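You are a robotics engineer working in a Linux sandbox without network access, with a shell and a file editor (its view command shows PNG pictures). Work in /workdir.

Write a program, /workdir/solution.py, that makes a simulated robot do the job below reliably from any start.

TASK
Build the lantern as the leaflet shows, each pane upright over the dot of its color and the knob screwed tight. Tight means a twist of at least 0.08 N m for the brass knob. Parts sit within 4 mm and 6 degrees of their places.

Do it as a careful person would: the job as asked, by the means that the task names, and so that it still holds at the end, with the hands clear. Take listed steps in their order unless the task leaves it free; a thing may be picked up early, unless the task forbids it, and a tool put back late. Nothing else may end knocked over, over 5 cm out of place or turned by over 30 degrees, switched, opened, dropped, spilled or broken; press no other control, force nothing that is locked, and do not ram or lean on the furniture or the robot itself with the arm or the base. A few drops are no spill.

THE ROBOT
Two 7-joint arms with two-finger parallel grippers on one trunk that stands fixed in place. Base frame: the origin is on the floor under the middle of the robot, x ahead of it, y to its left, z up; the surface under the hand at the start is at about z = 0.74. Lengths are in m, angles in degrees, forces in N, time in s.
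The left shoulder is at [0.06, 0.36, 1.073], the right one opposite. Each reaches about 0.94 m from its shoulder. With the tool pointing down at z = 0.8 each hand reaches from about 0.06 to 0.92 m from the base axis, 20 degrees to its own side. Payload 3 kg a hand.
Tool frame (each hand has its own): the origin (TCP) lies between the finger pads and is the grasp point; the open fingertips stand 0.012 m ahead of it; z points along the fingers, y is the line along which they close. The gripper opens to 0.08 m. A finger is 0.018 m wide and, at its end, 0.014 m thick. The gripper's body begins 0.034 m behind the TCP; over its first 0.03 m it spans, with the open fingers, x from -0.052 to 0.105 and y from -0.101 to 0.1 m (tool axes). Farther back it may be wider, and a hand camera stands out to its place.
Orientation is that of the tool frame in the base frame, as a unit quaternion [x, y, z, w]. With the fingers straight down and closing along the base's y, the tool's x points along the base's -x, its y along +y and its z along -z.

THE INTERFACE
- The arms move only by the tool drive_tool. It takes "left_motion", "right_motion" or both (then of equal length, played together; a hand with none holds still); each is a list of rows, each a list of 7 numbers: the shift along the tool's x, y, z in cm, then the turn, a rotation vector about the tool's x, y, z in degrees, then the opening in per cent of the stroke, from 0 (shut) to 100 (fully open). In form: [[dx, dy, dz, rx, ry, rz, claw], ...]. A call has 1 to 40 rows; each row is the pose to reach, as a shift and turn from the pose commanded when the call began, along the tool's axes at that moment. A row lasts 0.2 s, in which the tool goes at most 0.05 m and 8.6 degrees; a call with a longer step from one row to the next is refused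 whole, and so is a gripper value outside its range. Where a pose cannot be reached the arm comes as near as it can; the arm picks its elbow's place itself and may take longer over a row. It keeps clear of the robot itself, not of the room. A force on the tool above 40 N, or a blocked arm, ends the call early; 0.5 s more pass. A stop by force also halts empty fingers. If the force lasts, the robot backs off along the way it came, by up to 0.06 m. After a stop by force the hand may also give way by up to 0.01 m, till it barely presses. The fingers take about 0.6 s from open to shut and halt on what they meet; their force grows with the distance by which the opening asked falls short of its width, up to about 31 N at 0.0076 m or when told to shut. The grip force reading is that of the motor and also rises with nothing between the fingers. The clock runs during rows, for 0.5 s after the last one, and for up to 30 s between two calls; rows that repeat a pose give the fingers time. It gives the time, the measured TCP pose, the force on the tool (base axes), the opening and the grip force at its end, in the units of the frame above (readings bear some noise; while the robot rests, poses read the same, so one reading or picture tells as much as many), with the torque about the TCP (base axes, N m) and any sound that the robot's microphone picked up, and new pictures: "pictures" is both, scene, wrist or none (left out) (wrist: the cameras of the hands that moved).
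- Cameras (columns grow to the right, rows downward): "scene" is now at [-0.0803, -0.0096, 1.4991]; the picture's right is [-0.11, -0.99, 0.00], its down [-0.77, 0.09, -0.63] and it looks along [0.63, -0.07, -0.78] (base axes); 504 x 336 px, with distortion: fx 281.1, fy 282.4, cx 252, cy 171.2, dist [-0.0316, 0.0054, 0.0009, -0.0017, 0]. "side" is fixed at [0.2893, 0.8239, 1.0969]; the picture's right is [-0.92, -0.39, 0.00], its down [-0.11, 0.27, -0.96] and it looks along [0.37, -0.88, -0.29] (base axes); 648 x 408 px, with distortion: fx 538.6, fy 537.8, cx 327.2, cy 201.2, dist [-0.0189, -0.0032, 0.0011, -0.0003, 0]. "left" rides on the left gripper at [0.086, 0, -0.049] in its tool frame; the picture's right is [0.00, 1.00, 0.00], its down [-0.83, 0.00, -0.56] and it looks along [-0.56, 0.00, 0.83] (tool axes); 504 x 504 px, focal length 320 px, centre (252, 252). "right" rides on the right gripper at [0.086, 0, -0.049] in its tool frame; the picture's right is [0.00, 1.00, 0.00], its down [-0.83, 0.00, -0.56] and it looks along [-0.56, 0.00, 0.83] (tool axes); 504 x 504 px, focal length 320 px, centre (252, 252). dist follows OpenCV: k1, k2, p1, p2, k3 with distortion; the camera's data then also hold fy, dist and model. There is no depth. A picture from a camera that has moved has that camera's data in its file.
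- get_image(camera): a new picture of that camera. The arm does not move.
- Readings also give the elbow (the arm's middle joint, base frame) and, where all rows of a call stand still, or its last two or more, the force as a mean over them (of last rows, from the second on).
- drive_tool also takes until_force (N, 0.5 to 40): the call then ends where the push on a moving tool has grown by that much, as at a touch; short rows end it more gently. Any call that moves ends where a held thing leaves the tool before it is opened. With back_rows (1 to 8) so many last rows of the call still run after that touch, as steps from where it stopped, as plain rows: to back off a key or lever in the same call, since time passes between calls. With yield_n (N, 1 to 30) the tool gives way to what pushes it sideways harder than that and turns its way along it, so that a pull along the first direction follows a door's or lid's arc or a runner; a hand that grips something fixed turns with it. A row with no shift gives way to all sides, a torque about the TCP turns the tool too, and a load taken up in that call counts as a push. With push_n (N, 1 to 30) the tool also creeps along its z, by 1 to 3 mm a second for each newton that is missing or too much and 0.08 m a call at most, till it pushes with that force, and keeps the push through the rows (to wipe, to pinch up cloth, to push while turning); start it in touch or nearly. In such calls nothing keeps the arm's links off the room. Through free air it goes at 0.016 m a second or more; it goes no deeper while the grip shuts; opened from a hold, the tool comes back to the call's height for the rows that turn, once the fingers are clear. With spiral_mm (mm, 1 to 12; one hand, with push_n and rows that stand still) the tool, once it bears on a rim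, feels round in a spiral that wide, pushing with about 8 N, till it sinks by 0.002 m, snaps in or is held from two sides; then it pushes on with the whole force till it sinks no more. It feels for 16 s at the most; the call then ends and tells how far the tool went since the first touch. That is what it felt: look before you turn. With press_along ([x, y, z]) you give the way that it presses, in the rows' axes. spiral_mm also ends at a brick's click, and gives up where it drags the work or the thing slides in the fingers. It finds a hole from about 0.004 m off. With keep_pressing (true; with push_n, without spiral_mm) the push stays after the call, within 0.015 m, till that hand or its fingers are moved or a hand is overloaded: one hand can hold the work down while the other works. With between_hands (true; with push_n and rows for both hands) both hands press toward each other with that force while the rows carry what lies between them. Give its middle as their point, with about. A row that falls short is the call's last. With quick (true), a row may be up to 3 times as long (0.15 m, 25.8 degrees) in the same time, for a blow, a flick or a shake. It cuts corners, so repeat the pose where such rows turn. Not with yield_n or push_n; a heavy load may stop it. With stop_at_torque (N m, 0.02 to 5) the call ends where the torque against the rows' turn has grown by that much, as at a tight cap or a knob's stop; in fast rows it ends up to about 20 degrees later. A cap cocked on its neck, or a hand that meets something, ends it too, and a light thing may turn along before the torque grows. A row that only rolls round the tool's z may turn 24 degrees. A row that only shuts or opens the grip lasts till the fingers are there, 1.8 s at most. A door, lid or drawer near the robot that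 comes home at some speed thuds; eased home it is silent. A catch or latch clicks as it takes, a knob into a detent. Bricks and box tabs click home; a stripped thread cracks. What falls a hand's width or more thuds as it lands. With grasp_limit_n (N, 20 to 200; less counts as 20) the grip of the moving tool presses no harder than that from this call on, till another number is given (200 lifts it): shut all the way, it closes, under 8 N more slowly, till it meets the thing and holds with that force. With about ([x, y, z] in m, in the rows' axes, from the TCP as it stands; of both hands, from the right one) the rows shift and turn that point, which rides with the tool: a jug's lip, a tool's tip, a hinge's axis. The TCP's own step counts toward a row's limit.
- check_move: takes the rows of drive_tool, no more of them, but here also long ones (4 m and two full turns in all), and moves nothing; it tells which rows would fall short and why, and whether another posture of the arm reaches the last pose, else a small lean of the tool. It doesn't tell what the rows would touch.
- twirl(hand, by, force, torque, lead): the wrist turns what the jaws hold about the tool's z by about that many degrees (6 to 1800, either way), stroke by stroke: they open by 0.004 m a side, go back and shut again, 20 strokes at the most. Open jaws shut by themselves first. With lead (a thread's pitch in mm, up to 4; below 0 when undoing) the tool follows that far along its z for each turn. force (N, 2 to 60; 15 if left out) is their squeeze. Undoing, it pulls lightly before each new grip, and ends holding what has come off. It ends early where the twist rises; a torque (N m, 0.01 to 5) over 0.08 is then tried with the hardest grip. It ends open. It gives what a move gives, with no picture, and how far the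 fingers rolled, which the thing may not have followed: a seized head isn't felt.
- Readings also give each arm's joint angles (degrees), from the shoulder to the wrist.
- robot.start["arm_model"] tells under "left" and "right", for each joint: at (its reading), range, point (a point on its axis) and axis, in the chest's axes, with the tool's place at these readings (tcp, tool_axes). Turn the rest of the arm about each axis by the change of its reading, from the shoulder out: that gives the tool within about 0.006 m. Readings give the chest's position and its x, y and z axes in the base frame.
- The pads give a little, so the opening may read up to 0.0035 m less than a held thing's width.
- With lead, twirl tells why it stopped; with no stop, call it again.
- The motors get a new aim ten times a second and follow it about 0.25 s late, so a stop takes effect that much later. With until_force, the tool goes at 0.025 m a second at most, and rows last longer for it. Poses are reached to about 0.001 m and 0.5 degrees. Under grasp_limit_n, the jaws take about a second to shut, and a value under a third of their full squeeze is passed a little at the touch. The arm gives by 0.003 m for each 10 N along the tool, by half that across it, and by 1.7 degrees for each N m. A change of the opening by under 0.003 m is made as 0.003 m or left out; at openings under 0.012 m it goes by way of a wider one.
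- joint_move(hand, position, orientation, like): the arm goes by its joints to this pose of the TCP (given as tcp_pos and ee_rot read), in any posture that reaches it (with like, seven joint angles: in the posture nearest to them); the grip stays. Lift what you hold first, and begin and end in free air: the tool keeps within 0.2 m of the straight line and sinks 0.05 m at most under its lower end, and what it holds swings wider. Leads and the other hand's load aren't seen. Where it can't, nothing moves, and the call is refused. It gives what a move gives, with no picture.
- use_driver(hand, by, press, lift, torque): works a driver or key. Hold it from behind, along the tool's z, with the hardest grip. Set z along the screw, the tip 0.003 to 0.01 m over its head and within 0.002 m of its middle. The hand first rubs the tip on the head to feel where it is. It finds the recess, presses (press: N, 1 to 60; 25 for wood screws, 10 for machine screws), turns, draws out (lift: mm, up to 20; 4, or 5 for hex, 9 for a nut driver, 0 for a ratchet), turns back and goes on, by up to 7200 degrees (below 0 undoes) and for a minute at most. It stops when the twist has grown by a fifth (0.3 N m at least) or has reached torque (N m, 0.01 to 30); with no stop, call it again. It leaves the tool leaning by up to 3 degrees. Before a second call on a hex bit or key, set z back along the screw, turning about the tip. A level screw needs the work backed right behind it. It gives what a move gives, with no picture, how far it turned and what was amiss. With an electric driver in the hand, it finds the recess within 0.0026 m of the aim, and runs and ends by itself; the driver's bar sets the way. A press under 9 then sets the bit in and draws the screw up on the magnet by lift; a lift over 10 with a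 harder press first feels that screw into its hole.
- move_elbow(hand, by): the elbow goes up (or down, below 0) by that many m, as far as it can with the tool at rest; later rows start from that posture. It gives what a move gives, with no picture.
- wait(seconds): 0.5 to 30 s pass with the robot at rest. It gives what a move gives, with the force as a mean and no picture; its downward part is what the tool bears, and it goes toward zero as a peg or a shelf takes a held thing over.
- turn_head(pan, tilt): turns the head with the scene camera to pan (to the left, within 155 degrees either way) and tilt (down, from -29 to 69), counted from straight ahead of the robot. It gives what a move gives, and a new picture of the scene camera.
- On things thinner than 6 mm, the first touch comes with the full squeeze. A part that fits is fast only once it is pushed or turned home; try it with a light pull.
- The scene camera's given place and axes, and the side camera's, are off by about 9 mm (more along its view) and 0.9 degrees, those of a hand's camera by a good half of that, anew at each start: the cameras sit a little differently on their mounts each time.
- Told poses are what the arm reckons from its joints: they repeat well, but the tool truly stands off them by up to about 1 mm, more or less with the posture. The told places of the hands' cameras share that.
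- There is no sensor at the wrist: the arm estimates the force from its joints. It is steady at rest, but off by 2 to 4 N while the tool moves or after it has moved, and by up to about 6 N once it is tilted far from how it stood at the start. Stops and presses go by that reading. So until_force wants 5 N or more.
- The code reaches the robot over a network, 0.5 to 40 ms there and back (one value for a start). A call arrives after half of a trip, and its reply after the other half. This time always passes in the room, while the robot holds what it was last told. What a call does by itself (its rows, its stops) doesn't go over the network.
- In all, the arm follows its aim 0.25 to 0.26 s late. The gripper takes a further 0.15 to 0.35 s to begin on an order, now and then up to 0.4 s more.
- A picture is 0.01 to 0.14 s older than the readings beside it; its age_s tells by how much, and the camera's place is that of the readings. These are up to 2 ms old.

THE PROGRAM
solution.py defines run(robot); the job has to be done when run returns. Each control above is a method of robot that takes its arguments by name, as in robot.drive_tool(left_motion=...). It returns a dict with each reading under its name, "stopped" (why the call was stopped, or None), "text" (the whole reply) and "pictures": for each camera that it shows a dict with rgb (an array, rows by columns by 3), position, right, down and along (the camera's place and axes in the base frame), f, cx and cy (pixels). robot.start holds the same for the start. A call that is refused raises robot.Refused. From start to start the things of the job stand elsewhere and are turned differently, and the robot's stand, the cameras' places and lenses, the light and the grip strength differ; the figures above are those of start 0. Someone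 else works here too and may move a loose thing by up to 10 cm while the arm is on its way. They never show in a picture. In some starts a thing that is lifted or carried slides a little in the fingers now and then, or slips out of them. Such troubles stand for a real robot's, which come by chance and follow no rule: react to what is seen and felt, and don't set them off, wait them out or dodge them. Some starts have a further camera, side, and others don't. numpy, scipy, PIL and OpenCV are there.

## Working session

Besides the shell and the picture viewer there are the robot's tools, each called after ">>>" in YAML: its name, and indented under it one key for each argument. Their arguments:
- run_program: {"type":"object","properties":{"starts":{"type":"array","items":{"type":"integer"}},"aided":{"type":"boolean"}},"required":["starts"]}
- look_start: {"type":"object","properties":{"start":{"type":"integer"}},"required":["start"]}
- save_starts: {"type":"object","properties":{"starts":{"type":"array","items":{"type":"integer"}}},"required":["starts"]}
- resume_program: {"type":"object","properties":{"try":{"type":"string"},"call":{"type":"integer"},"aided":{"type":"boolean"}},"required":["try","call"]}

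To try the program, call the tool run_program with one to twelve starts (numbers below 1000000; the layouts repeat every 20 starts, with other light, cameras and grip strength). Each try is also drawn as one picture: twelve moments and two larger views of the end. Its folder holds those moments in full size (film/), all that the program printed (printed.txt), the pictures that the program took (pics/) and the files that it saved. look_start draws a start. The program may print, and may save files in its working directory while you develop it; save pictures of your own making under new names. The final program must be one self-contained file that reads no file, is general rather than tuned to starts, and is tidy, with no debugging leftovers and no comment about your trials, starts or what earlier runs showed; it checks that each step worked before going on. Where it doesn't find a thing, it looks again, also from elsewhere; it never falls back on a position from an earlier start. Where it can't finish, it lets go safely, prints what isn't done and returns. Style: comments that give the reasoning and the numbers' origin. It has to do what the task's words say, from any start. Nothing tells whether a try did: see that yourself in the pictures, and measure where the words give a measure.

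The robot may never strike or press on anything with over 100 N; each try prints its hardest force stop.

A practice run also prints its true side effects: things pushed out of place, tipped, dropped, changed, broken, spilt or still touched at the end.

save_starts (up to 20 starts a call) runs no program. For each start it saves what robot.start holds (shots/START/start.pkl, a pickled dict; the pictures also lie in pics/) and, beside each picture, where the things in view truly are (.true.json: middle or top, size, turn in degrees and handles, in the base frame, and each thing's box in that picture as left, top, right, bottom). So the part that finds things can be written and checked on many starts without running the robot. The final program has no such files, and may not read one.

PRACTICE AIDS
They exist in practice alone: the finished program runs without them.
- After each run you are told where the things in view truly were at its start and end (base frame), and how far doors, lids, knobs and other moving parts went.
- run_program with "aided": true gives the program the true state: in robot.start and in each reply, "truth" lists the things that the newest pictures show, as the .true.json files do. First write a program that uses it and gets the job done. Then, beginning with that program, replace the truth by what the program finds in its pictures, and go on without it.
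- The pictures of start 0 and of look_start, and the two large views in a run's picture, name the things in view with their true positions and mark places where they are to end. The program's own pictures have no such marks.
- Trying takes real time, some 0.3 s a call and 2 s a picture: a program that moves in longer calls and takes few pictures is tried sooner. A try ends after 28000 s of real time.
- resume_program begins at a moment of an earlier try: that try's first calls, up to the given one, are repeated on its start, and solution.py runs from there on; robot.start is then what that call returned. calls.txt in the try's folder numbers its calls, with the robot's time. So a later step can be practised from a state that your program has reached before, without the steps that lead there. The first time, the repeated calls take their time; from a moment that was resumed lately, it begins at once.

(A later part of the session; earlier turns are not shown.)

```bash
cd /workdir; ls; ls dev; wc -l dev/*.py; cat solution.py | head -80
```

```text
dev
pics
runs
shots
solution.py
start0
summ.py
build.sh
dbg.py
e1.py
e2.py
e3.py
e4.py
e5.py
e6.py
exlib.py
meas.py
mont.py
refine.py
s1_geometry.py
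s2_vision.py
s3_arm.py
s4_job.py
see.py
showrec.py
tools.py
   64 dev/dbg.py
   23 dev/e1.py
   17 dev/e2.py
   14 dev/e3.py
   54 dev/e4.py
   29 dev/e5.py
   18 dev/e6.py
   36 dev/exlib.py
   78 dev/meas.py
   11 dev/mont.py
   43 dev/refine.py
  255 dev/s1_geometry.py
  370 dev/s2_vision.py
  148 dev/s3_arm.py
  384 dev/s4_job.py
   39 dev/see.py
   15 dev/showrec.py
   31 dev/tools.py
 1629 total
import itertools

import cv2
import numpy as np
from scipy.optimize import least_squares
from scipy.spatial import ConvexHull
from scipy.spatial.transform import Rotation

MM = 0.001
DEG = np.pi / 180
TABLE = 0.74                        # height of the table top, from the task


# ----------------------------------------------------------------------------------------------
# Poses are 4 x 4 matrices; a yaw is in degrees about the vertical.
# ----------------------------------------------------------------------------------------------

def nudge(x=0.0, y=0.0, z=0.0, rx=0.0, ry=0.0, rz=0.0):
    """The pose with this shift (m) and this rotation vector (rad)."""
    pose = np.eye(4)
    pose[:3, :3] = Rotation.from_rotvec([rx, ry, rz]).as_matrix()
    pose[:3, 3] = x, y, z
    return pose


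def upright(x=0.0, y=0.0, z=0.0, yaw=0.0):
    return nudge(x, y, z, rz=yaw * DEG)


def inverse(pose):
    return np.linalg.inv(pose)


def between(a, b):
    """The six numbers of the nudge, in a's axes, that leads from a to b."""
    step = inverse(a) @ b
    return np.r_[step[:3, 3], Rotation.from_matrix(step[:3, :3]).as_rotvec()]


def apply(pose, points):
    return np.asarray(points, float) @ pose[:3, :3].T + pose[:3, 3]


def yaw_of(pose):
    return np.arctan2(pose[1, 0], pose[0, 0]) / DEG


def wrap(angle, period=360.0):
    return (angle + period / 2) % period - period / 2


def unit(v):
    return v / (np.linalg.norm(v, axis=-1, keepdims=True) + 1e-12)


# ----------------------------------------------------------------------------------------------
# Models of the parts. Sizes are in mm, measured from calibrated close-ups; the origin of each
# lies in the middle of its underside.
# ----------------------------------------------------------------------------------------------

UP = np.array([0.0, 0.0, 1.0])


def square(z, hx, hy=None, x=0.0, y=0.0):
    hy = hx if hy is None else hy
    return np.array([[x + hx, y - hy, z], [x + hx, y + hy, z], [x - hx, y + hy, z], [x - hx, y - hy, z]])


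def bevelled(hx, hy, height, bevel):
    """The rings of a box with all its edges bevelled."""
    def ring(z, inset):
        corners = square(z, hx - inset, hy - inset)
        return np.array([corner + unit(corners[(i + k) % 4] - corner) * bevel for i, corner in enumerate(corners) for k in (-1, 1)])

    return ring(0, bevel), ring(bevel, 0), ring(height - bevel, 0), ring(height, bevel)


def circle(z, r, x=0.0, y=0.0, n=36):
    a = np.arange(n) * 2 * np.pi / n
    return np.stack([x + r * np.cos(a), y + r * np.sin(a), np.full(n, z)], 1)
```

```bash
cd /workdir; cat dev/s1_geometry.py dev/s2_vision.py
```

```text
import itertools

import cv2
import numpy as np
from scipy.optimize import least_squares
from scipy.spatial import ConvexHull
from scipy.spatial.transform import Rotation

MM = 0.001
DEG = np.pi / 180
TABLE = 0.74                        # height of the table top, from the task


# ----------------------------------------------------------------------------------------------
# Poses are 4 x 4 matrices; a yaw is in degrees about the vertical.
# ----------------------------------------------------------------------------------------------

def nudge(x=0.0, y=0.0, z=0.0, rx=0.0, ry=0.0, rz=0.0):
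    """The pose with this shift (m) and this rotation vector (rad)."""
    pose = np.eye(4)
    pose[:3, :3] = Rotation.from_rotvec([rx, ry, rz]).as_matrix()
    pose[:3, 3] = x, y, z
    return pose


def upright(x=0.0, y=0.0, z=0.0, yaw=0.0):
    return nudge(x, y, z, rz=yaw * DEG)


def inverse(pose):
    return np.linalg.inv(pose)


def between(a, b):
    """The six numbers of the nudge, in a's axes, that leads from a to b."""
    step = inverse(a) @ b
    return np.r_[step[:3, 3], Rotation.from_matrix(step[:3, :3]).as_rotvec()]


def apply(pose, points):
    return np.asarray(points, float) @ pose[:3, :3].T + pose[:3, 3]


def yaw_of(pose):
    return np.arctan2(pose[1, 0], pose[0, 0]) / DEG


def wrap(angle, period=360.0):
    return (angle + period / 2) % period - period / 2


def unit(v):
    return v / (np.linalg.norm(v, axis=-1, keepdims=True) + 1e-12)


# ----------------------------------------------------------------------------------------------
# Models of the parts. Sizes are in mm, measured from calibrated close-ups; the origin of each
# lies in the middle of its underside.
# ----------------------------------------------------------------------------------------------

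UP = np.array([0.0, 0.0, 1.0])


def square(z, hx, hy=None, x=0.0, y=0.0):
    hy = hx if hy is None else hy
    return np.array([[x + hx, y - hy, z], [x + hx, y + hy, z], [x - hx, y + hy, z], [x - hx, y - hy, z]])


def bevelled(hx, hy, height, bevel):
    """The rings of a box with all its edges bevelled."""
    def ring(z, inset):
        corners = square(z, hx - inset, hy - inset)
        return np.array([corner + unit(corners[(i + k) % 4] - corner) * bevel for i, corner in enumerate(corners) for k in (-1, 1)])

    return ring(0, bevel), ring(bevel, 0), ring(height - bevel, 0), ring(height, bevel)


def circle(z, r, x=0.0, y=0.0, n=36):
    a = np.arange(n) * 2 * np.pi / n
    return np.stack([x + r * np.cos(a), y + r * np.sin(a), np.full(n, z)], 1)


class Shape:
    """What a camera can see of a part: points along its edges, points on its skin, and the convex
    solids that hide whatever lies behind them."""

    def __init__(self, spacing):
        self.spacing = spacing
        self.edges = np.zeros((0, 14))      # point, direction, the two faces' normals, is a crease, weight
        self.skin = np.zeros((0, 6))        # point, normal
        self.solids = []                    # planes (normal, offset) of each convex solid
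        self.corners = np.zeros((0, 3))

    def line(self, a, b, normal, other=None, crease=True, arc=False):
        """The points of a straight edge share their error, so a long edge must not outvote the
        short ones at its ends: each weighs about the same. An arc is a small piece of a ring."""
        a, b = np.asarray(a, float), np.asarray(b, float)
        if np.linalg.norm(b - a) < 2.5 and not arc:
            return
        n = max(1 if arc else 3, int(np.linalg.norm(b - a) / self.spacing))
        points = (a + (b - a) * ((np.arange(n) + 0.5) / n)[:, None]) * MM
        rest = np.r_[unit(b - a), normal, normal if other is None else other, crease, (1.0 if arc else 3.0 * n ** 0.33) / n]
        self.edges = np.vstack([self.edges, np.hstack([points, np.tile(rest, (n, 1))])])

    def mark(self, ring, normal=UP):
        """A closed outline on a face: a hole's rim or a painted dot."""
        for a, b in zip(ring, np.roll(ring, -1, 0)):
            self.line(a, b, normal, arc=len(ring) > 4)

    def solid(self, *rings):
        points = np.vstack(rings) * MM
        self.solids.append(np.unique(ConvexHull(points).equations.round(6), axis=0))
        self.corners = np.vstack([self.corners, points])

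    def patch(self, quad, normal):
        a, b, c, d = quad
        steps = [(np.arange(n) + 0.5) / n for n in
                 (max(1, int(np.linalg.norm(p - a) / (3 * self.spacing))) for p in (b, d))]
        points = [(a + (b - a) * s) * (1 - t) + (d + (c - d) * s) * t for s in steps[0] for t in steps[1]]
        self.skin = np.vstack([self.skin, np.hstack([np.array(points) * MM, np.tile(normal, (len(points), 1))])])

    def loft(self, *rings, top=True, sharp=True):
        """A convex solid through these level rings, from the bottom up. Rounded sides, and edges
        that are not sharp, show truly only where they turn away from the camera."""
        self.solid(*rings)
        n = len(rings[0])
        sides = [unit(np.cross(np.roll(lo, -1, 0) - lo, hi - lo)) for lo, hi in zip(rings, rings[1:])]
        faces = [np.tile(-UP, (n, 1))] + sides + [np.tile(UP, (n, 1))]
        for k, ring in enumerate(rings):
            for i in range(n):
                j = (i + 1) % n
                if faces[k][i] @ faces[k + 1][i] < 0.999:
                    self.line(ring[i], ring[j], faces[k][i], faces[k + 1][i], sharp, arc=n > 8)
                if k < len(sides):
                    self.line(ring[i], rings[k + 1][i], sides[k][i - 1], sides[k][i], crease=n == 4)
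                    self.patch([ring[i], ring[j], rings[k + 1][j], rings[k + 1][i]], sides[k][i])
        if top:
            self.patch(rings[-1][::n // 4], UP)
        return self


SOCKET = 46.0           # the posts' sockets, from the base's middle along each of its axes
DOT = 59.5              # the coloured dots, likewise
BASE_TOP, POST_TOP, PANE_TOP, FRAME_TOP = 24.0, 125.0, 98.0, 18.0
SIDES = np.array([[1, 0], [0, 1], [-1, 0], [0, -1]])


def base_shape():
    shape = Shape(3.0).loft(*bevelled(68, 68, BASE_TOP, 1.0), sharp=False)
    shape.mark(circle(BASE_TOP, 23.4))
    for x, y in SIDES:
        shape.mark(square(BASE_TOP, 9.1, x=SOCKET * (x - y), y=SOCKET * (x + y)))
        shape.mark(circle(BASE_TOP + 0.4, 5.5, DOT * x, DOT * y, n=16))
    return shape


def frame_shape():
    shape = Shape(3.0)
    outer, inner = square(0, 64), square(0, 33)
    lid = FRAME_TOP * UP
    for i, out in enumerate(np.c_[SIDES, np.zeros(4)]):
        j, before = (i + 1) % 4, np.cross(out, UP)
        rail = np.array([outer[i], outer[j], inner[j], inner[i]])
        shape.solid(rail, rail + lid)
        shape.patch(rail + lid, UP)
        shape.line(outer[i], outer[i] + lid, out, before)
        for ring, normal in ((outer, out), (inner, -out)):
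            shape.line(ring[i], ring[j], normal, -UP)
            shape.line(ring[i] + lid, ring[j] + lid, normal, UP)
    return shape


def post_shape():
    """Chamfered at both ends; grooves 4 wide and 5 deep run down its +x and +y faces."""
    shape = Shape(2.0).loft(square(0, 7), square(3, 9), square(122, 9), square(POST_TOP, 7))
    for out, across in ((np.eye(3)[0], np.eye(3)[1]), (np.eye(3)[1], np.eye(3)[0])):
        floor = 4 * out + POST_TOP * UP
        shape.line(floor - 2 * across, floor + 2 * across, UP)
        for lip in (2 * across, -2 * across):
            shape.line(9 * out + lip + 3 * UP, 9 * out + lip + 122 * UP, out)
            shape.line(floor + lip, floor + lip + 3 * out, UP)
    return shape


def pane_shape():
    """It spans its x axis; the two lower corners are clipped."""
    return Shape(1.5).loft(square(0, 38.5, 1.5), square(4, 41, 1.5), square(PANE_TOP, 41, 1.5))


def roof_shape():
    """A chamfered spigot that drops into the frame, the pyramid, the chimney and the stud."""
    shape = Shape(2.5).loft(square(8, 50), square(10, 50), square(33, 18), top=False)
    shape.loft(square(33, 15), square(52.5, 15))
    shape.solid(square(0, 30), square(8, 32.5))
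    shape.solid(circle(52.5, 3, n=8), circle(62, 3, n=8))
    return shape


def cup_shape():
    """The rim is chamfered inside. Only what lies under that chamfer hides anything."""
    shape = Shape(2.0).loft(circle(0, 21.6), circle(1.4, 23), circle(19, 23), sharp=False)
    shape.edges = shape.edges[shape.edges[:, 2] < 18.5 * MM]
    shape.mark(circle(20, 23.1))
    shape.mark(circle(20, 21))
    throat = circle(18, 20)
    for a, b in zip(throat, np.roll(throat, -1, 0)):
        shape.line(a, b, -unit((a + b) * [1, 1, 0]), arc=True)
    shape.solids = []
    shape.solid(circle(0, 21.6), circle(1.4, 23), circle(17.5, 23))
    return shape


def light_shape():
    shape = Shape(2.0).loft(circle(0, 17.5), circle(1.5, 19), circle(26.2, 19), circle(27.2, 18), sharp=False)
    shape.solid(circle(27.2, 2, n=8), circle(34, 4.5, n=8), circle(46, 1, n=8))
    return shape


def knob_shape():
    shape = Shape(2.0).loft(circle(0, 9.5), circle(11, 7.2), top=False)
    return shape.loft(circle(11, 9), circle(15.5, 13), circle(26, 13), circle(30, 8), circle(31, 3))


def block_shape(hx, hy, height):
    return Shape(3.0).loft(*bevelled(hx, hy, height, 1.0), sharp=False)


def leaflet_shape():
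    """A board of 420 x 300 that leans back by 30 degrees; its origin lies under its front edge."""
    foot, head = square(3, 2, 210, x=1), square(264, 2, 210, x=152)
    shape, normal = Shape(6.0), np.array([-np.cos(30 * DEG), 0, 0.5])
    face = np.array([foot[2], foot[3], head[3], head[2]])
    shape.solid(foot, head, square(0, 2, 210, x=193))
    shape.mark(face, normal)
    shape.patch(face, normal)
    return shape


def finger_shape(width):
    """Both fingers in the tool's axes, a millimetre too large, so that their outline is never
    taken for an edge of a part."""
    shape, gap = Shape(3.0), width / MM / 2 + 0.3
    for side in (1, -1):
        shape.solid(square(13, 10, 7.6, y=side * (gap + 7.6)), square(-45, 13, 17, y=side * (gap + 17)))
    return shape


class Thing:
    def __init__(self, name, shape, colours=(), pose=None):
        self.name, self.shape, self.colours = name, shape, colours
        self.pose = upright(z=TABLE) if pose is None else pose

    @property
    def at(self):
        return self.pose[:3, 3]


# ----------------------------------------------------------------------------------------------
# Seeing: a model is laid over a picture and moved till its edges lie on the picture's edges.
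# ----------------------------------------------------------------------------------------------

# Each colour is a line in the plane (log red/green, log green/blue), counted from the table's own
# colour, which cancels the light and the white balance: its two ends and its width, as measured on
# the parts from shade to highlight. A pane's line runs from its pale glass to its printed picture.
COLOURS = {
    "dark wood": (0.24, 0.18, 0.32, 0.31, 0.04), "light wood": (0.20, 0.32, 0.30, 0.48, 0.035),
    "copper": (0.38, 0.33, 0.58, 0.55, 0.05), "brass": (0.19, 0.55, 0.33, 1.30, 0.07),
    "white": (0.045, 0.08, 0.07, 0.125, 0.028), "paper": (0.045, 0.06, 0.06, 0.10, 0.025),
    "red": (0.30, 0.08, 0.95, 0.07, 0.06), "yellow": (0.11, 0.33, 0.21, 1.12, 0.045),
    "green": (-0.08, 0.18, -0.54, 0.51, 0.05), "blue": (-0.03, -0.10, -0.34, -0.48, 0.04)}
PANE_COLOURS = ("red", "yellow", "green", "blue")


def sample(image, uv):
    """The image's values at the pixel places uv (any shape, the last axis column and row)."""
    flat = np.asarray(uv, np.float32).reshape(-1, 2)
    rows = np.pad(flat, ((0, 1024 - len(flat) % 1024), (0, 0))).reshape(-1, 1024, 2)
    values = cv2.remap(image, rows, None, cv2.INTER_LINEAR).reshape(-1, *image.shape[2:])
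    return values[:len(flat)].reshape(*uv.shape[:-1], *image.shape[2:])


class Camera:
    """What is learnt about a hand's camera. All its views share it, so a later calibration also
    improves the pictures taken before it."""

    def __init__(self):
        self.mount = np.eye(4)      # the correction of the told pose
        self.to_tool = None         # the tool's pose in the told camera's axes
        self.grey = None            # the table's place in the colour plane


class View:
    """A picture of a hand's camera, taken with the tool at `tool` and its fingers `width` apart."""

    def __init__(self, picture, camera, tool, width):
        self.told = np.eye(4)
        axes = np.stack([picture["right"], picture["down"], picture["along"]], 1)
        self.told[:3, :3] = Rotation.from_matrix(axes).as_matrix()
        self.told[:3, 3] = picture["position"]
        self.camera = camera
        self.f, self.centre = picture["f"], np.array([picture["cx"], picture["cy"]]) - 0.5
        self.rgb = np.asarray(picture["rgb"], np.float32)
        self.size = np.array(self.rgb.shape[1::-1])
        # The tool's reading is noisier than the camera's told pose, so go by the latter from now on.
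        if camera.to_tool is None:
            camera.to_tool = inverse(self.told) @ tool
        self.fingers = Thing("fingers", finger_shape(width), pose=self.told @ camera.to_tool)
        self.cache = {}

    @property
    def pose(self):
        return self.told @ self.camera.mount

    def project(self, points):
        local = (points - self.pose[:3, 3]) @ self.pose[:3, :3]
        return local[..., :2] / np.maximum(local[..., 2:], 1e-3) * self.f + self.centre

    def inside(self, uv, margin=4):
        return ((uv > margin) & (uv < self.size - 1 - margin)).all(-1)

    def sees(self, points, things):
        """Which points lie in the picture with no thing and no finger in front of them."""
        seen = self.inside(self.project(points))
        for thing in [self.fingers, *things]:
            index = np.flatnonzero(seen)
            back = inverse(thing.pose)
            start, eye = apply(back, points[index]), apply(back, self.pose[:3, 3])
            for planes in thing.shape.solids:
                # Clip each line of sight to the solid, shrunk so that it does not hide its own skin.
                near = start @ planes[:, :3].T + planes[:, 3] + 0.15 * MM
                far = eye @ planes[:, :3].T + planes[:, 3] + 0.15 * MM
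                cut = near / np.where(near == far, 1e-12, near - far)
                enter = np.where(near > 0, np.where(far > 0, 2.0, cut), 0.0).max(1)
                leave = np.where((near <= 0) & (far > 0), cut, 1.0).min(1)
                seen[index[enter < leave]] = False
        return seen

    def edges_of(self, things, scene):
        """The points, directions and weights of the things' edges that this camera can see."""
        points, directions, weights = [], [], []
        for thing in things:
            edges = thing.shape.edges
            sight = unit(apply(inverse(thing.pose), self.pose[:3, 3]) - edges[:, :3])
            first, second = (sight * edges[:, 6:9]).sum(1) > 0.03, (sight * edges[:, 9:12]).sum(1) > 0.03
            edges = edges[np.where(edges[:, 12] > 0, first | second, first != second)]
< truncated lines 346-356 >
... 3]) - skin[:, :3])
        points = apply(thing.pose, skin[(sight * skin[:, 3:]).sum(1) > 0.15, :3])
        return self.project(points[self.sees(points, {thing, *scene})])

    def across(self, points, directions):
        """The edge points' pixels, and the unit vectors across the edges there."""
        uv = self.project(points)
        along = unit(self.project(points + directions * MM) - uv)
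        return uv, np.stack([-along[..., 1], along[..., 0]], -1)

    def slopes(self):
        """The colour gradients in units of this picture's own grain. The square root evens out
        the contrast between dark and bright parts."""
        if "slopes" not in self.cache:
            image = cv2.GaussianBlur(np.sqrt(self.rgb + 10), (0, 0), 0.5)
            gx, gy = cv2.Scharr(image, -1, 1, 0), cv2.Scharr(image, -1, 0, 1)
            grain = max(np.median(np.linalg.norm(gx, axis=2)), 1.5)
            self.cache["slopes"] = gx / grain, gy / grain
        return self.cache["slopes"]

    def nearest_edges(self, uv, normals, reach):
        """For each point, how far across (pixels) the best edge within reach lies, and its strength
        between 0 and 1."""
        steps = np.arange(-reach - 1, reach + 1.01, 0.5)
        line = uv[:, None] + steps[:, None] * normals[:, None]
        along = np.stack([normals[:, 1], -normals[:, 0]], 1)[:, None]
        gx, gy = (sum(sample(g, line + k * along) for k in (-1, 0, 1)) / 3 for g in self.slopes())
        slope = np.linalg.norm(gx * normals[:, None, :1] + gy * normals[:, None, 1:], axis=2)
        before, here, after = slope[:, :-4], slope[:, 2:-2], slope[:, 4:]
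        peak = (here >= slope[:, 1:-3]) & (here > slope[:, 3:-1])
        strength = peak * here ** 2 / (here ** 2 + 4.0 ** 2)
        best = np.argmax(strength * here ** 0.25 * np.exp(-0.5 * (steps[2:-2] / reach) ** 2), 1)
        before, here, after, strength = (a[np.arange(len(uv)), best] for a in (before, here, after, strength))
        shift = 0.5 * (before - after) / np.minimum(before - 2 * here + after, -1e-6)
        return steps[2:-2][best] + np.clip(shift, -0.6, 0.6), strength

    def edge_field(self, blur):
        """Per pixel, the edge direction as a double-angle vector whose length saturates at 1."""
        if blur not in self.cache:
            gx, gy = self.slopes()
            xx, yy, xy = (gx * gx).sum(2), (gy * gy).sum(2), (gx * gy).sum(2)
            field = np.dstack([xx - yy, 2 * xy]) / (xx + yy + 5.0 ** 2)[..., None]
            self.cache[blur] = cv2.GaussianBlur(field, (0, 0), blur)
        return self.cache[blur]

    def tints(self):
        """Each pixel's place in the colour plane."""
        if "tints" not in self.cache:
            self.cache["tints"] = -np.diff(np.log(cv2.GaussianBlur(self.rgb, (0, 0), 0.8) + 8), axis=2)
        return self.cache["tints"]

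    def learn_grey(self):
        """In a wide view, the table is the coolest large surface."""
        uv = self.project(np.mgrid[0.25:0.8:0.008, -0.6:0.6:0.008, TABLE:TABLE:1j].reshape(3, -1).T)
        below = sample(cv2.GaussianBlur(self.tints(), (0, 0), 2), uv[self.inside(uv)])
        warmth = below.sum(1)
        self.camera.grey = np.median(below[warmth < np.percentile(warmth, 25) + 0.03], 0)

    def likeness(self, colours, uv):
        """How well the pixels uv match the best of these colours, from 0 to 1."""
        tints, best = sample(self.tints(), uv) - self.camera.grey, 0.0
        for colour in colours:
            *ends, width = COLOURS[colour]
            offset, span = tints - ends[:2], np.subtract(ends[2:], ends[:2])
            offset = offset - np.clip(offset @ span / (span @ span), 0, 1)[..., None] * span
            best = np.maximum(best, np.exp(-0.5 * (offset ** 2).sum(-1) / width ** 2))
        return best


def move_together(things, change):
    for thing in things:
        thing.pose = change @ thing.pose


def fit(things, views, scene, spread, reaches=(3, 2, 1.5), about=None):
    """Move the things as one body till their edges lie on those in the views (Gauss-Newton with
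    robust weights). spread is how far each of the six freedoms of the pose `about` (else the first
    thing's) may be off; 0 holds it. Gives the share of the visible edges found within a pixel."""
    body = origin = things[0].pose if about is None else about
    spread = np.asarray(spread, float)
    found = 0.0
    for reach in reaches:
        matches = []
        for view in views:
            points, directions, weights = view.edges_of(things, scene)
            if len(points) >= 5:
                uv, normals = view.across(points, directions)
                offset, strength = view.nearest_edges(uv, normals, reach)
                matches.append((view, apply(inverse(body), points), normals, uv + offset[:, None] * normals, strength, weights))
        if not matches:
            return 0.0
        strength, weights = (np.concatenate([match[k] for match in matches]) for k in (4, 5))
        for _ in range(4):
            rows, misses = [], []
            for view, local, normals, target, _, _ in matches:
                to_camera = inverse(view.pose) @ body
                seen = apply(to_camera, local)
                misses.append(((target - view.project(apply(body, local))) * normals).sum(1))
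                slope = np.c_[normals, -(normals * seen[:, :2]).sum(1) / seen[:, 2]] * view.f / seen[:, 2:]
                slope = slope @ to_camera[:3, :3]
                rows.append(np.hstack([slope, np.cross(local, slope)]))
            rows, miss = np.vstack(rows) * spread, np.concatenate(misses)
            weight = weights * strength / (1 + (miss / (0.3 * reach)) ** 2) ** 2
            gone = between(origin, body) / np.where(spread > 0, spread, np.inf)
            step = np.linalg.solve(rows.T * weight @ rows + np.eye(6), rows.T @ (weight * miss) - gone)
            moved = body @ nudge(*step * spread)
            move_together(things, moved @ inverse(body))
            body = moved
        found = float(np.average((np.abs(miss) < 1.0) & (strength > 0.3), weights=weights))
    return found


def search(things, views, scene, changes, blur, about=None):
    """Try all these changes (rows of six, in the axes of `about`) and keep the one under which the
    things' edges meet the most edges in the views. Gives that score."""
    origin = things[0].pose if about is None else about
    changes = np.asarray(changes, float)
    turns = origin[:3, :3] @ Rotation.from_rotvec(changes[:, 3:]).as_matrix()
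    places = apply(origin, changes[:, :3])
    total, count = np.zeros(len(changes)), 0
    for view in views:
        points, directions, weights = view.edges_of(things, scene)
        if len(points) < 10:
            continue
        keep = np.searchsorted(np.cumsum(weights), (np.arange(160) + 0.5) / 160 * weights.sum())
        local, heading = apply(inverse(origin), points[keep]), directions[keep] @ origin[:3, :3]
        uv, normals = view.across(local @ turns.transpose(0, 2, 1) + places[:, None], heading @ turns.transpose(0, 2, 1))
        field = sample(view.edge_field(blur), uv)
        nx, ny = normals[..., 0], normals[..., 1]
        total += (field[..., 0] * (nx * nx - ny * ny) + field[..., 1] * 2 * nx * ny).mean(1) * weights.sum()
        count += weights.sum()
    if not count:
        return 0.0
    move_together(things, origin @ nudge(*changes[np.argmax(total)]) @ inverse(origin))
    return total.max() / count


def grid(**ranges):
    """All changes with each named freedom (x, y, z, rx, ry, rz) within (half range, step)."""
    axes = [np.arange(-round(ranges[k][0] / ranges[k][1]), round(ranges[k][0] / ranges[k][1]) + 1) * ranges[k][1]
            if k in ranges else [0.0] for k in ("x", "y", "z", "rx", "ry", "rz")]
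    return np.array(list(itertools.product(*axes)))


def colour_share(things, views, scene, colours=None):
    """The share of the things' visible skin that has their colour (or these colours)."""
    matches = [view.likeness(colours or thing.colours, view.skin_of(thing, scene)) > 0.25
               for view in views for thing in things]
    matches = np.concatenate(matches)
    return float(matches.mean()) if len(matches) >= 3 else 0.0


def level_at(thing):
    """A level pose at the thing's place: the axes in which it slides and turns on the table."""
    return upright(*apply(thing.pose, thing.shape.corners).mean(0)[:2], TABLE)


ON_TABLE = np.array([5 * MM, 5 * MM, 0, 0, 0, 5 * DEG])

# A plan of all the table that the arms reach, and a good way beyond.
CELL = 4 * MM
PLAN = np.moveaxis(np.indices((240, 400)), 0, -1) * CELL + [0.10, -0.80]


def colour_plan(views, colours, height):
    """How well each cell of the plan, taken at this height over the table, shows these colours."""
    size = PLAN.shape[:2]
    points = np.dstack([PLAN, np.full(size, TABLE + height)])
    total, views_here = np.zeros(size), np.full(size, 0.3)
    for view in views:
        seen = view.sees(points.reshape(-1, 3), []).reshape(size)
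        total[seen] += view.likeness(colours, view.project(points[seen]))
        views_here += seen
    return (total / views_here).astype(np.float32)


def mean_under(plan, points, yaw):
    """For each cell, the plan's mean under these points, set down there and turned by yaw."""
    index = np.round(apply(upright(yaw=yaw), points)[:, :2] / CELL).astype(int)
    half = np.abs(index).max()
    kernel = np.zeros((2 * half + 1,) * 2, np.float32)
    np.add.at(kernel, tuple((index + half).T), 1 / len(points))
    return cv2.filter2D(plan, -1, kernel, borderType=cv2.BORDER_CONSTANT)


def likely_places(things, views, scene, yaws, count=6):
    """Poses for level_at(things[0]) at which the things' bodies fill up with their colours, and the
    table round them does not. Each layer of 20 mm is looked up at its own height."""
    skin = apply(inverse(level_at(things[0])), np.vstack([apply(t.pose, t.shape.skin[:, :3]) for t in things]))
    layers = (skin[:, 2] // 0.02).clip(0)
    colours = {colour for thing in things for colour in thing.colours}
    plans = {layer: colour_plan(views, colours, skin[layers == layer, 2].mean()) for layer in np.unique(layers)}
    around = np.mgrid[-0.2:0.2:CELL, -0.2:0.2:CELL, 0:1].reshape(3, -1).T
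    walls = ConvexHull(skin[:, :2]).equations
    ring = around[np.abs((around[:, :2] @ walls[:, :2].T + walls[:, 2]).max(1) - 15 * MM) < 6 * MM]
    scores = np.array([sum(mean_under(plan, skin[layers == layer], yaw) * np.mean(layers == layer) for layer, plan in plans.items())
                       - mean_under(plans[min(plans)], ring, yaw) for yaw in yaws])
    for other in scene:
        # No two things stand in the same spot.
        outline = np.round((apply(other.pose, other.shape.corners)[:, :2] - PLAN[0, 0]) / CELL).astype(np.int32)
        scores *= cv2.fillConvexPoly(np.ones(PLAN.shape[:2], np.uint8), cv2.convexHull(outline[:, ::-1].copy()), 0)
    best = scores.max()
    for _ in range(count):
        k, i, j = np.unravel_index(np.argmax(scores), scores.shape)
        if scores[k, i, j] < max(0.1, 0.4 * best):
            return
        yield upright(*PLAN[i, j], TABLE, yaws[k])
        scores[max(0, k - 1):k + 2, max(0, i - 4):i + 5, max(0, j - 4):j + 5] = 0


def locate(things, views, scene, yaws, height=0.0):
    """Look for the things, as one body, anywhere on the table and turned by any of these yaws, and
    leave them at the best place. height is how far the cameras may be off along their view. Gives
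    the quality: the share of edges found times the share of skin of the right colour."""
    others = [thing for thing in scene if thing not in things]
    origin, start = level_at(things[0]), [thing.pose for thing in things]
    turn = (10 * DEG, 2.5 * DEG) if len(yaws) > 1 else (0, 1)
    best, best_poses = 0.0, start
    for place in list(likely_places(things, views, others, yaws)):
        for thing, pose in zip(things, start):
            thing.pose = place @ inverse(origin) @ pose
        search(things, views, others, grid(x=(15 * MM, 3 * MM), y=(15 * MM, 3 * MM), rz=turn), 1.8, level_at(things[0]))
        spread = ON_TABLE * [1, 1, 0, 0, 0, len(yaws) > 1] + [0, 0, height, 0, 0, 0]
        quality = fit(things, views, others, spread, (4, 3, 2, 1.5), level_at(things[0]))
        quality *= colour_share(things, views, [*others, *things])
        if quality > best:
            best, best_poses = quality, [thing.pose for thing in things]
    for thing, pose in zip(things, best_poses):
        thing.pose = pose
    return best


def locate_leaflet(leaflet, views, scene, behind):
    """The wall may have the paper's colour too, so look for the board's foot, at an x over `behind`:
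    a strip of paper 420 mm long, with bare table before it and beyond both its ends."""
    paper, yaws = colour_plan(views, leaflet.colours, 5 * MM), range(-30, 31, 3)
    strip = np.mgrid[0.004:0.03:CELL, -0.208:0.209:CELL, 0:1].reshape(3, -1).T
    end = strip[np.abs(strip[:, 1]) < 15 * MM]
    ends = np.vstack([end + [0, 0.235, 0], end - [0, 0.235, 0]])
    scores = np.array([mean_under(paper, strip, yaw) - mean_under(paper, strip * [-1, 1, 1], yaw)
                       - mean_under(paper, ends, yaw) for yaw in yaws])
    k, i, j = np.unravel_index(np.argmax(scores * (PLAN[..., 0] > behind)), scores.shape)
    leaflet.pose = upright(*PLAN[i, j], TABLE, yaws[k])
    search([leaflet], views, scene, grid(x=(6 * MM, 3 * MM), y=(36 * MM, 3 * MM), rz=(3 * DEG, 1 * DEG)), 1.8)
    return fit([leaflet], views, scene, ON_TABLE, (4, 3, 2))


def calibrate(base, views, scene):
    """Find how this hand's camera truly sits, from views of the base: only the right mount makes
    the base stand level on the table, at one and the same place, in all of them. Gives the
    largest disagreement that is left (m)."""
    top, sightings = nudge(z=BASE_TOP * MM), []
    for view in views:
        copy = Thing(base.name, base.shape, base.colours, base.pose)
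        search([copy], [view], scene, grid(x=(0.024, 0.003), y=(0.024, 0.003), z=(0.018, 0.006)), 2.5)
        if fit([copy], [view], scene, np.repeat([0.01, 1.5 * DEG], 3), (5, 3, 2, 1.5), copy.pose @ top) < 0.6:
            return np.inf
        sightings.append(inverse(view.pose) @ copy.pose @ top)

    def misfit(x):
        stands = upright(x[0], x[1], TABLE, x[2]) @ top
        # The arm is off by about 0.7 mm; a picture tells a tilt to 0.35 and a turn to 0.12 degrees.
        rows = [between(stands, view.told @ nudge(*x[3:]) @ seen) / np.r_[[0.7 * MM] * 3, np.array([0.35, 0.35, 0.12]) * DEG]
                for view, seen in zip(views, sightings)]
        return np.concatenate(rows + [x[3:] / np.repeat([8 * MM, 0.6 * DEG], 3)])

    x = least_squares(misfit, [*base.at[:2], yaw_of(base.pose), 0, 0, 0, 0, 0, 0], x_scale="jac").x
    left = np.abs(misfit(x)[:-6].reshape(-1, 6)[:, :3]).max() * 0.7 * MM
    views[0].camera.mount, base.pose = nudge(*x[3:]), upright(x[0], x[1], TABLE, x[2])
    return left
```

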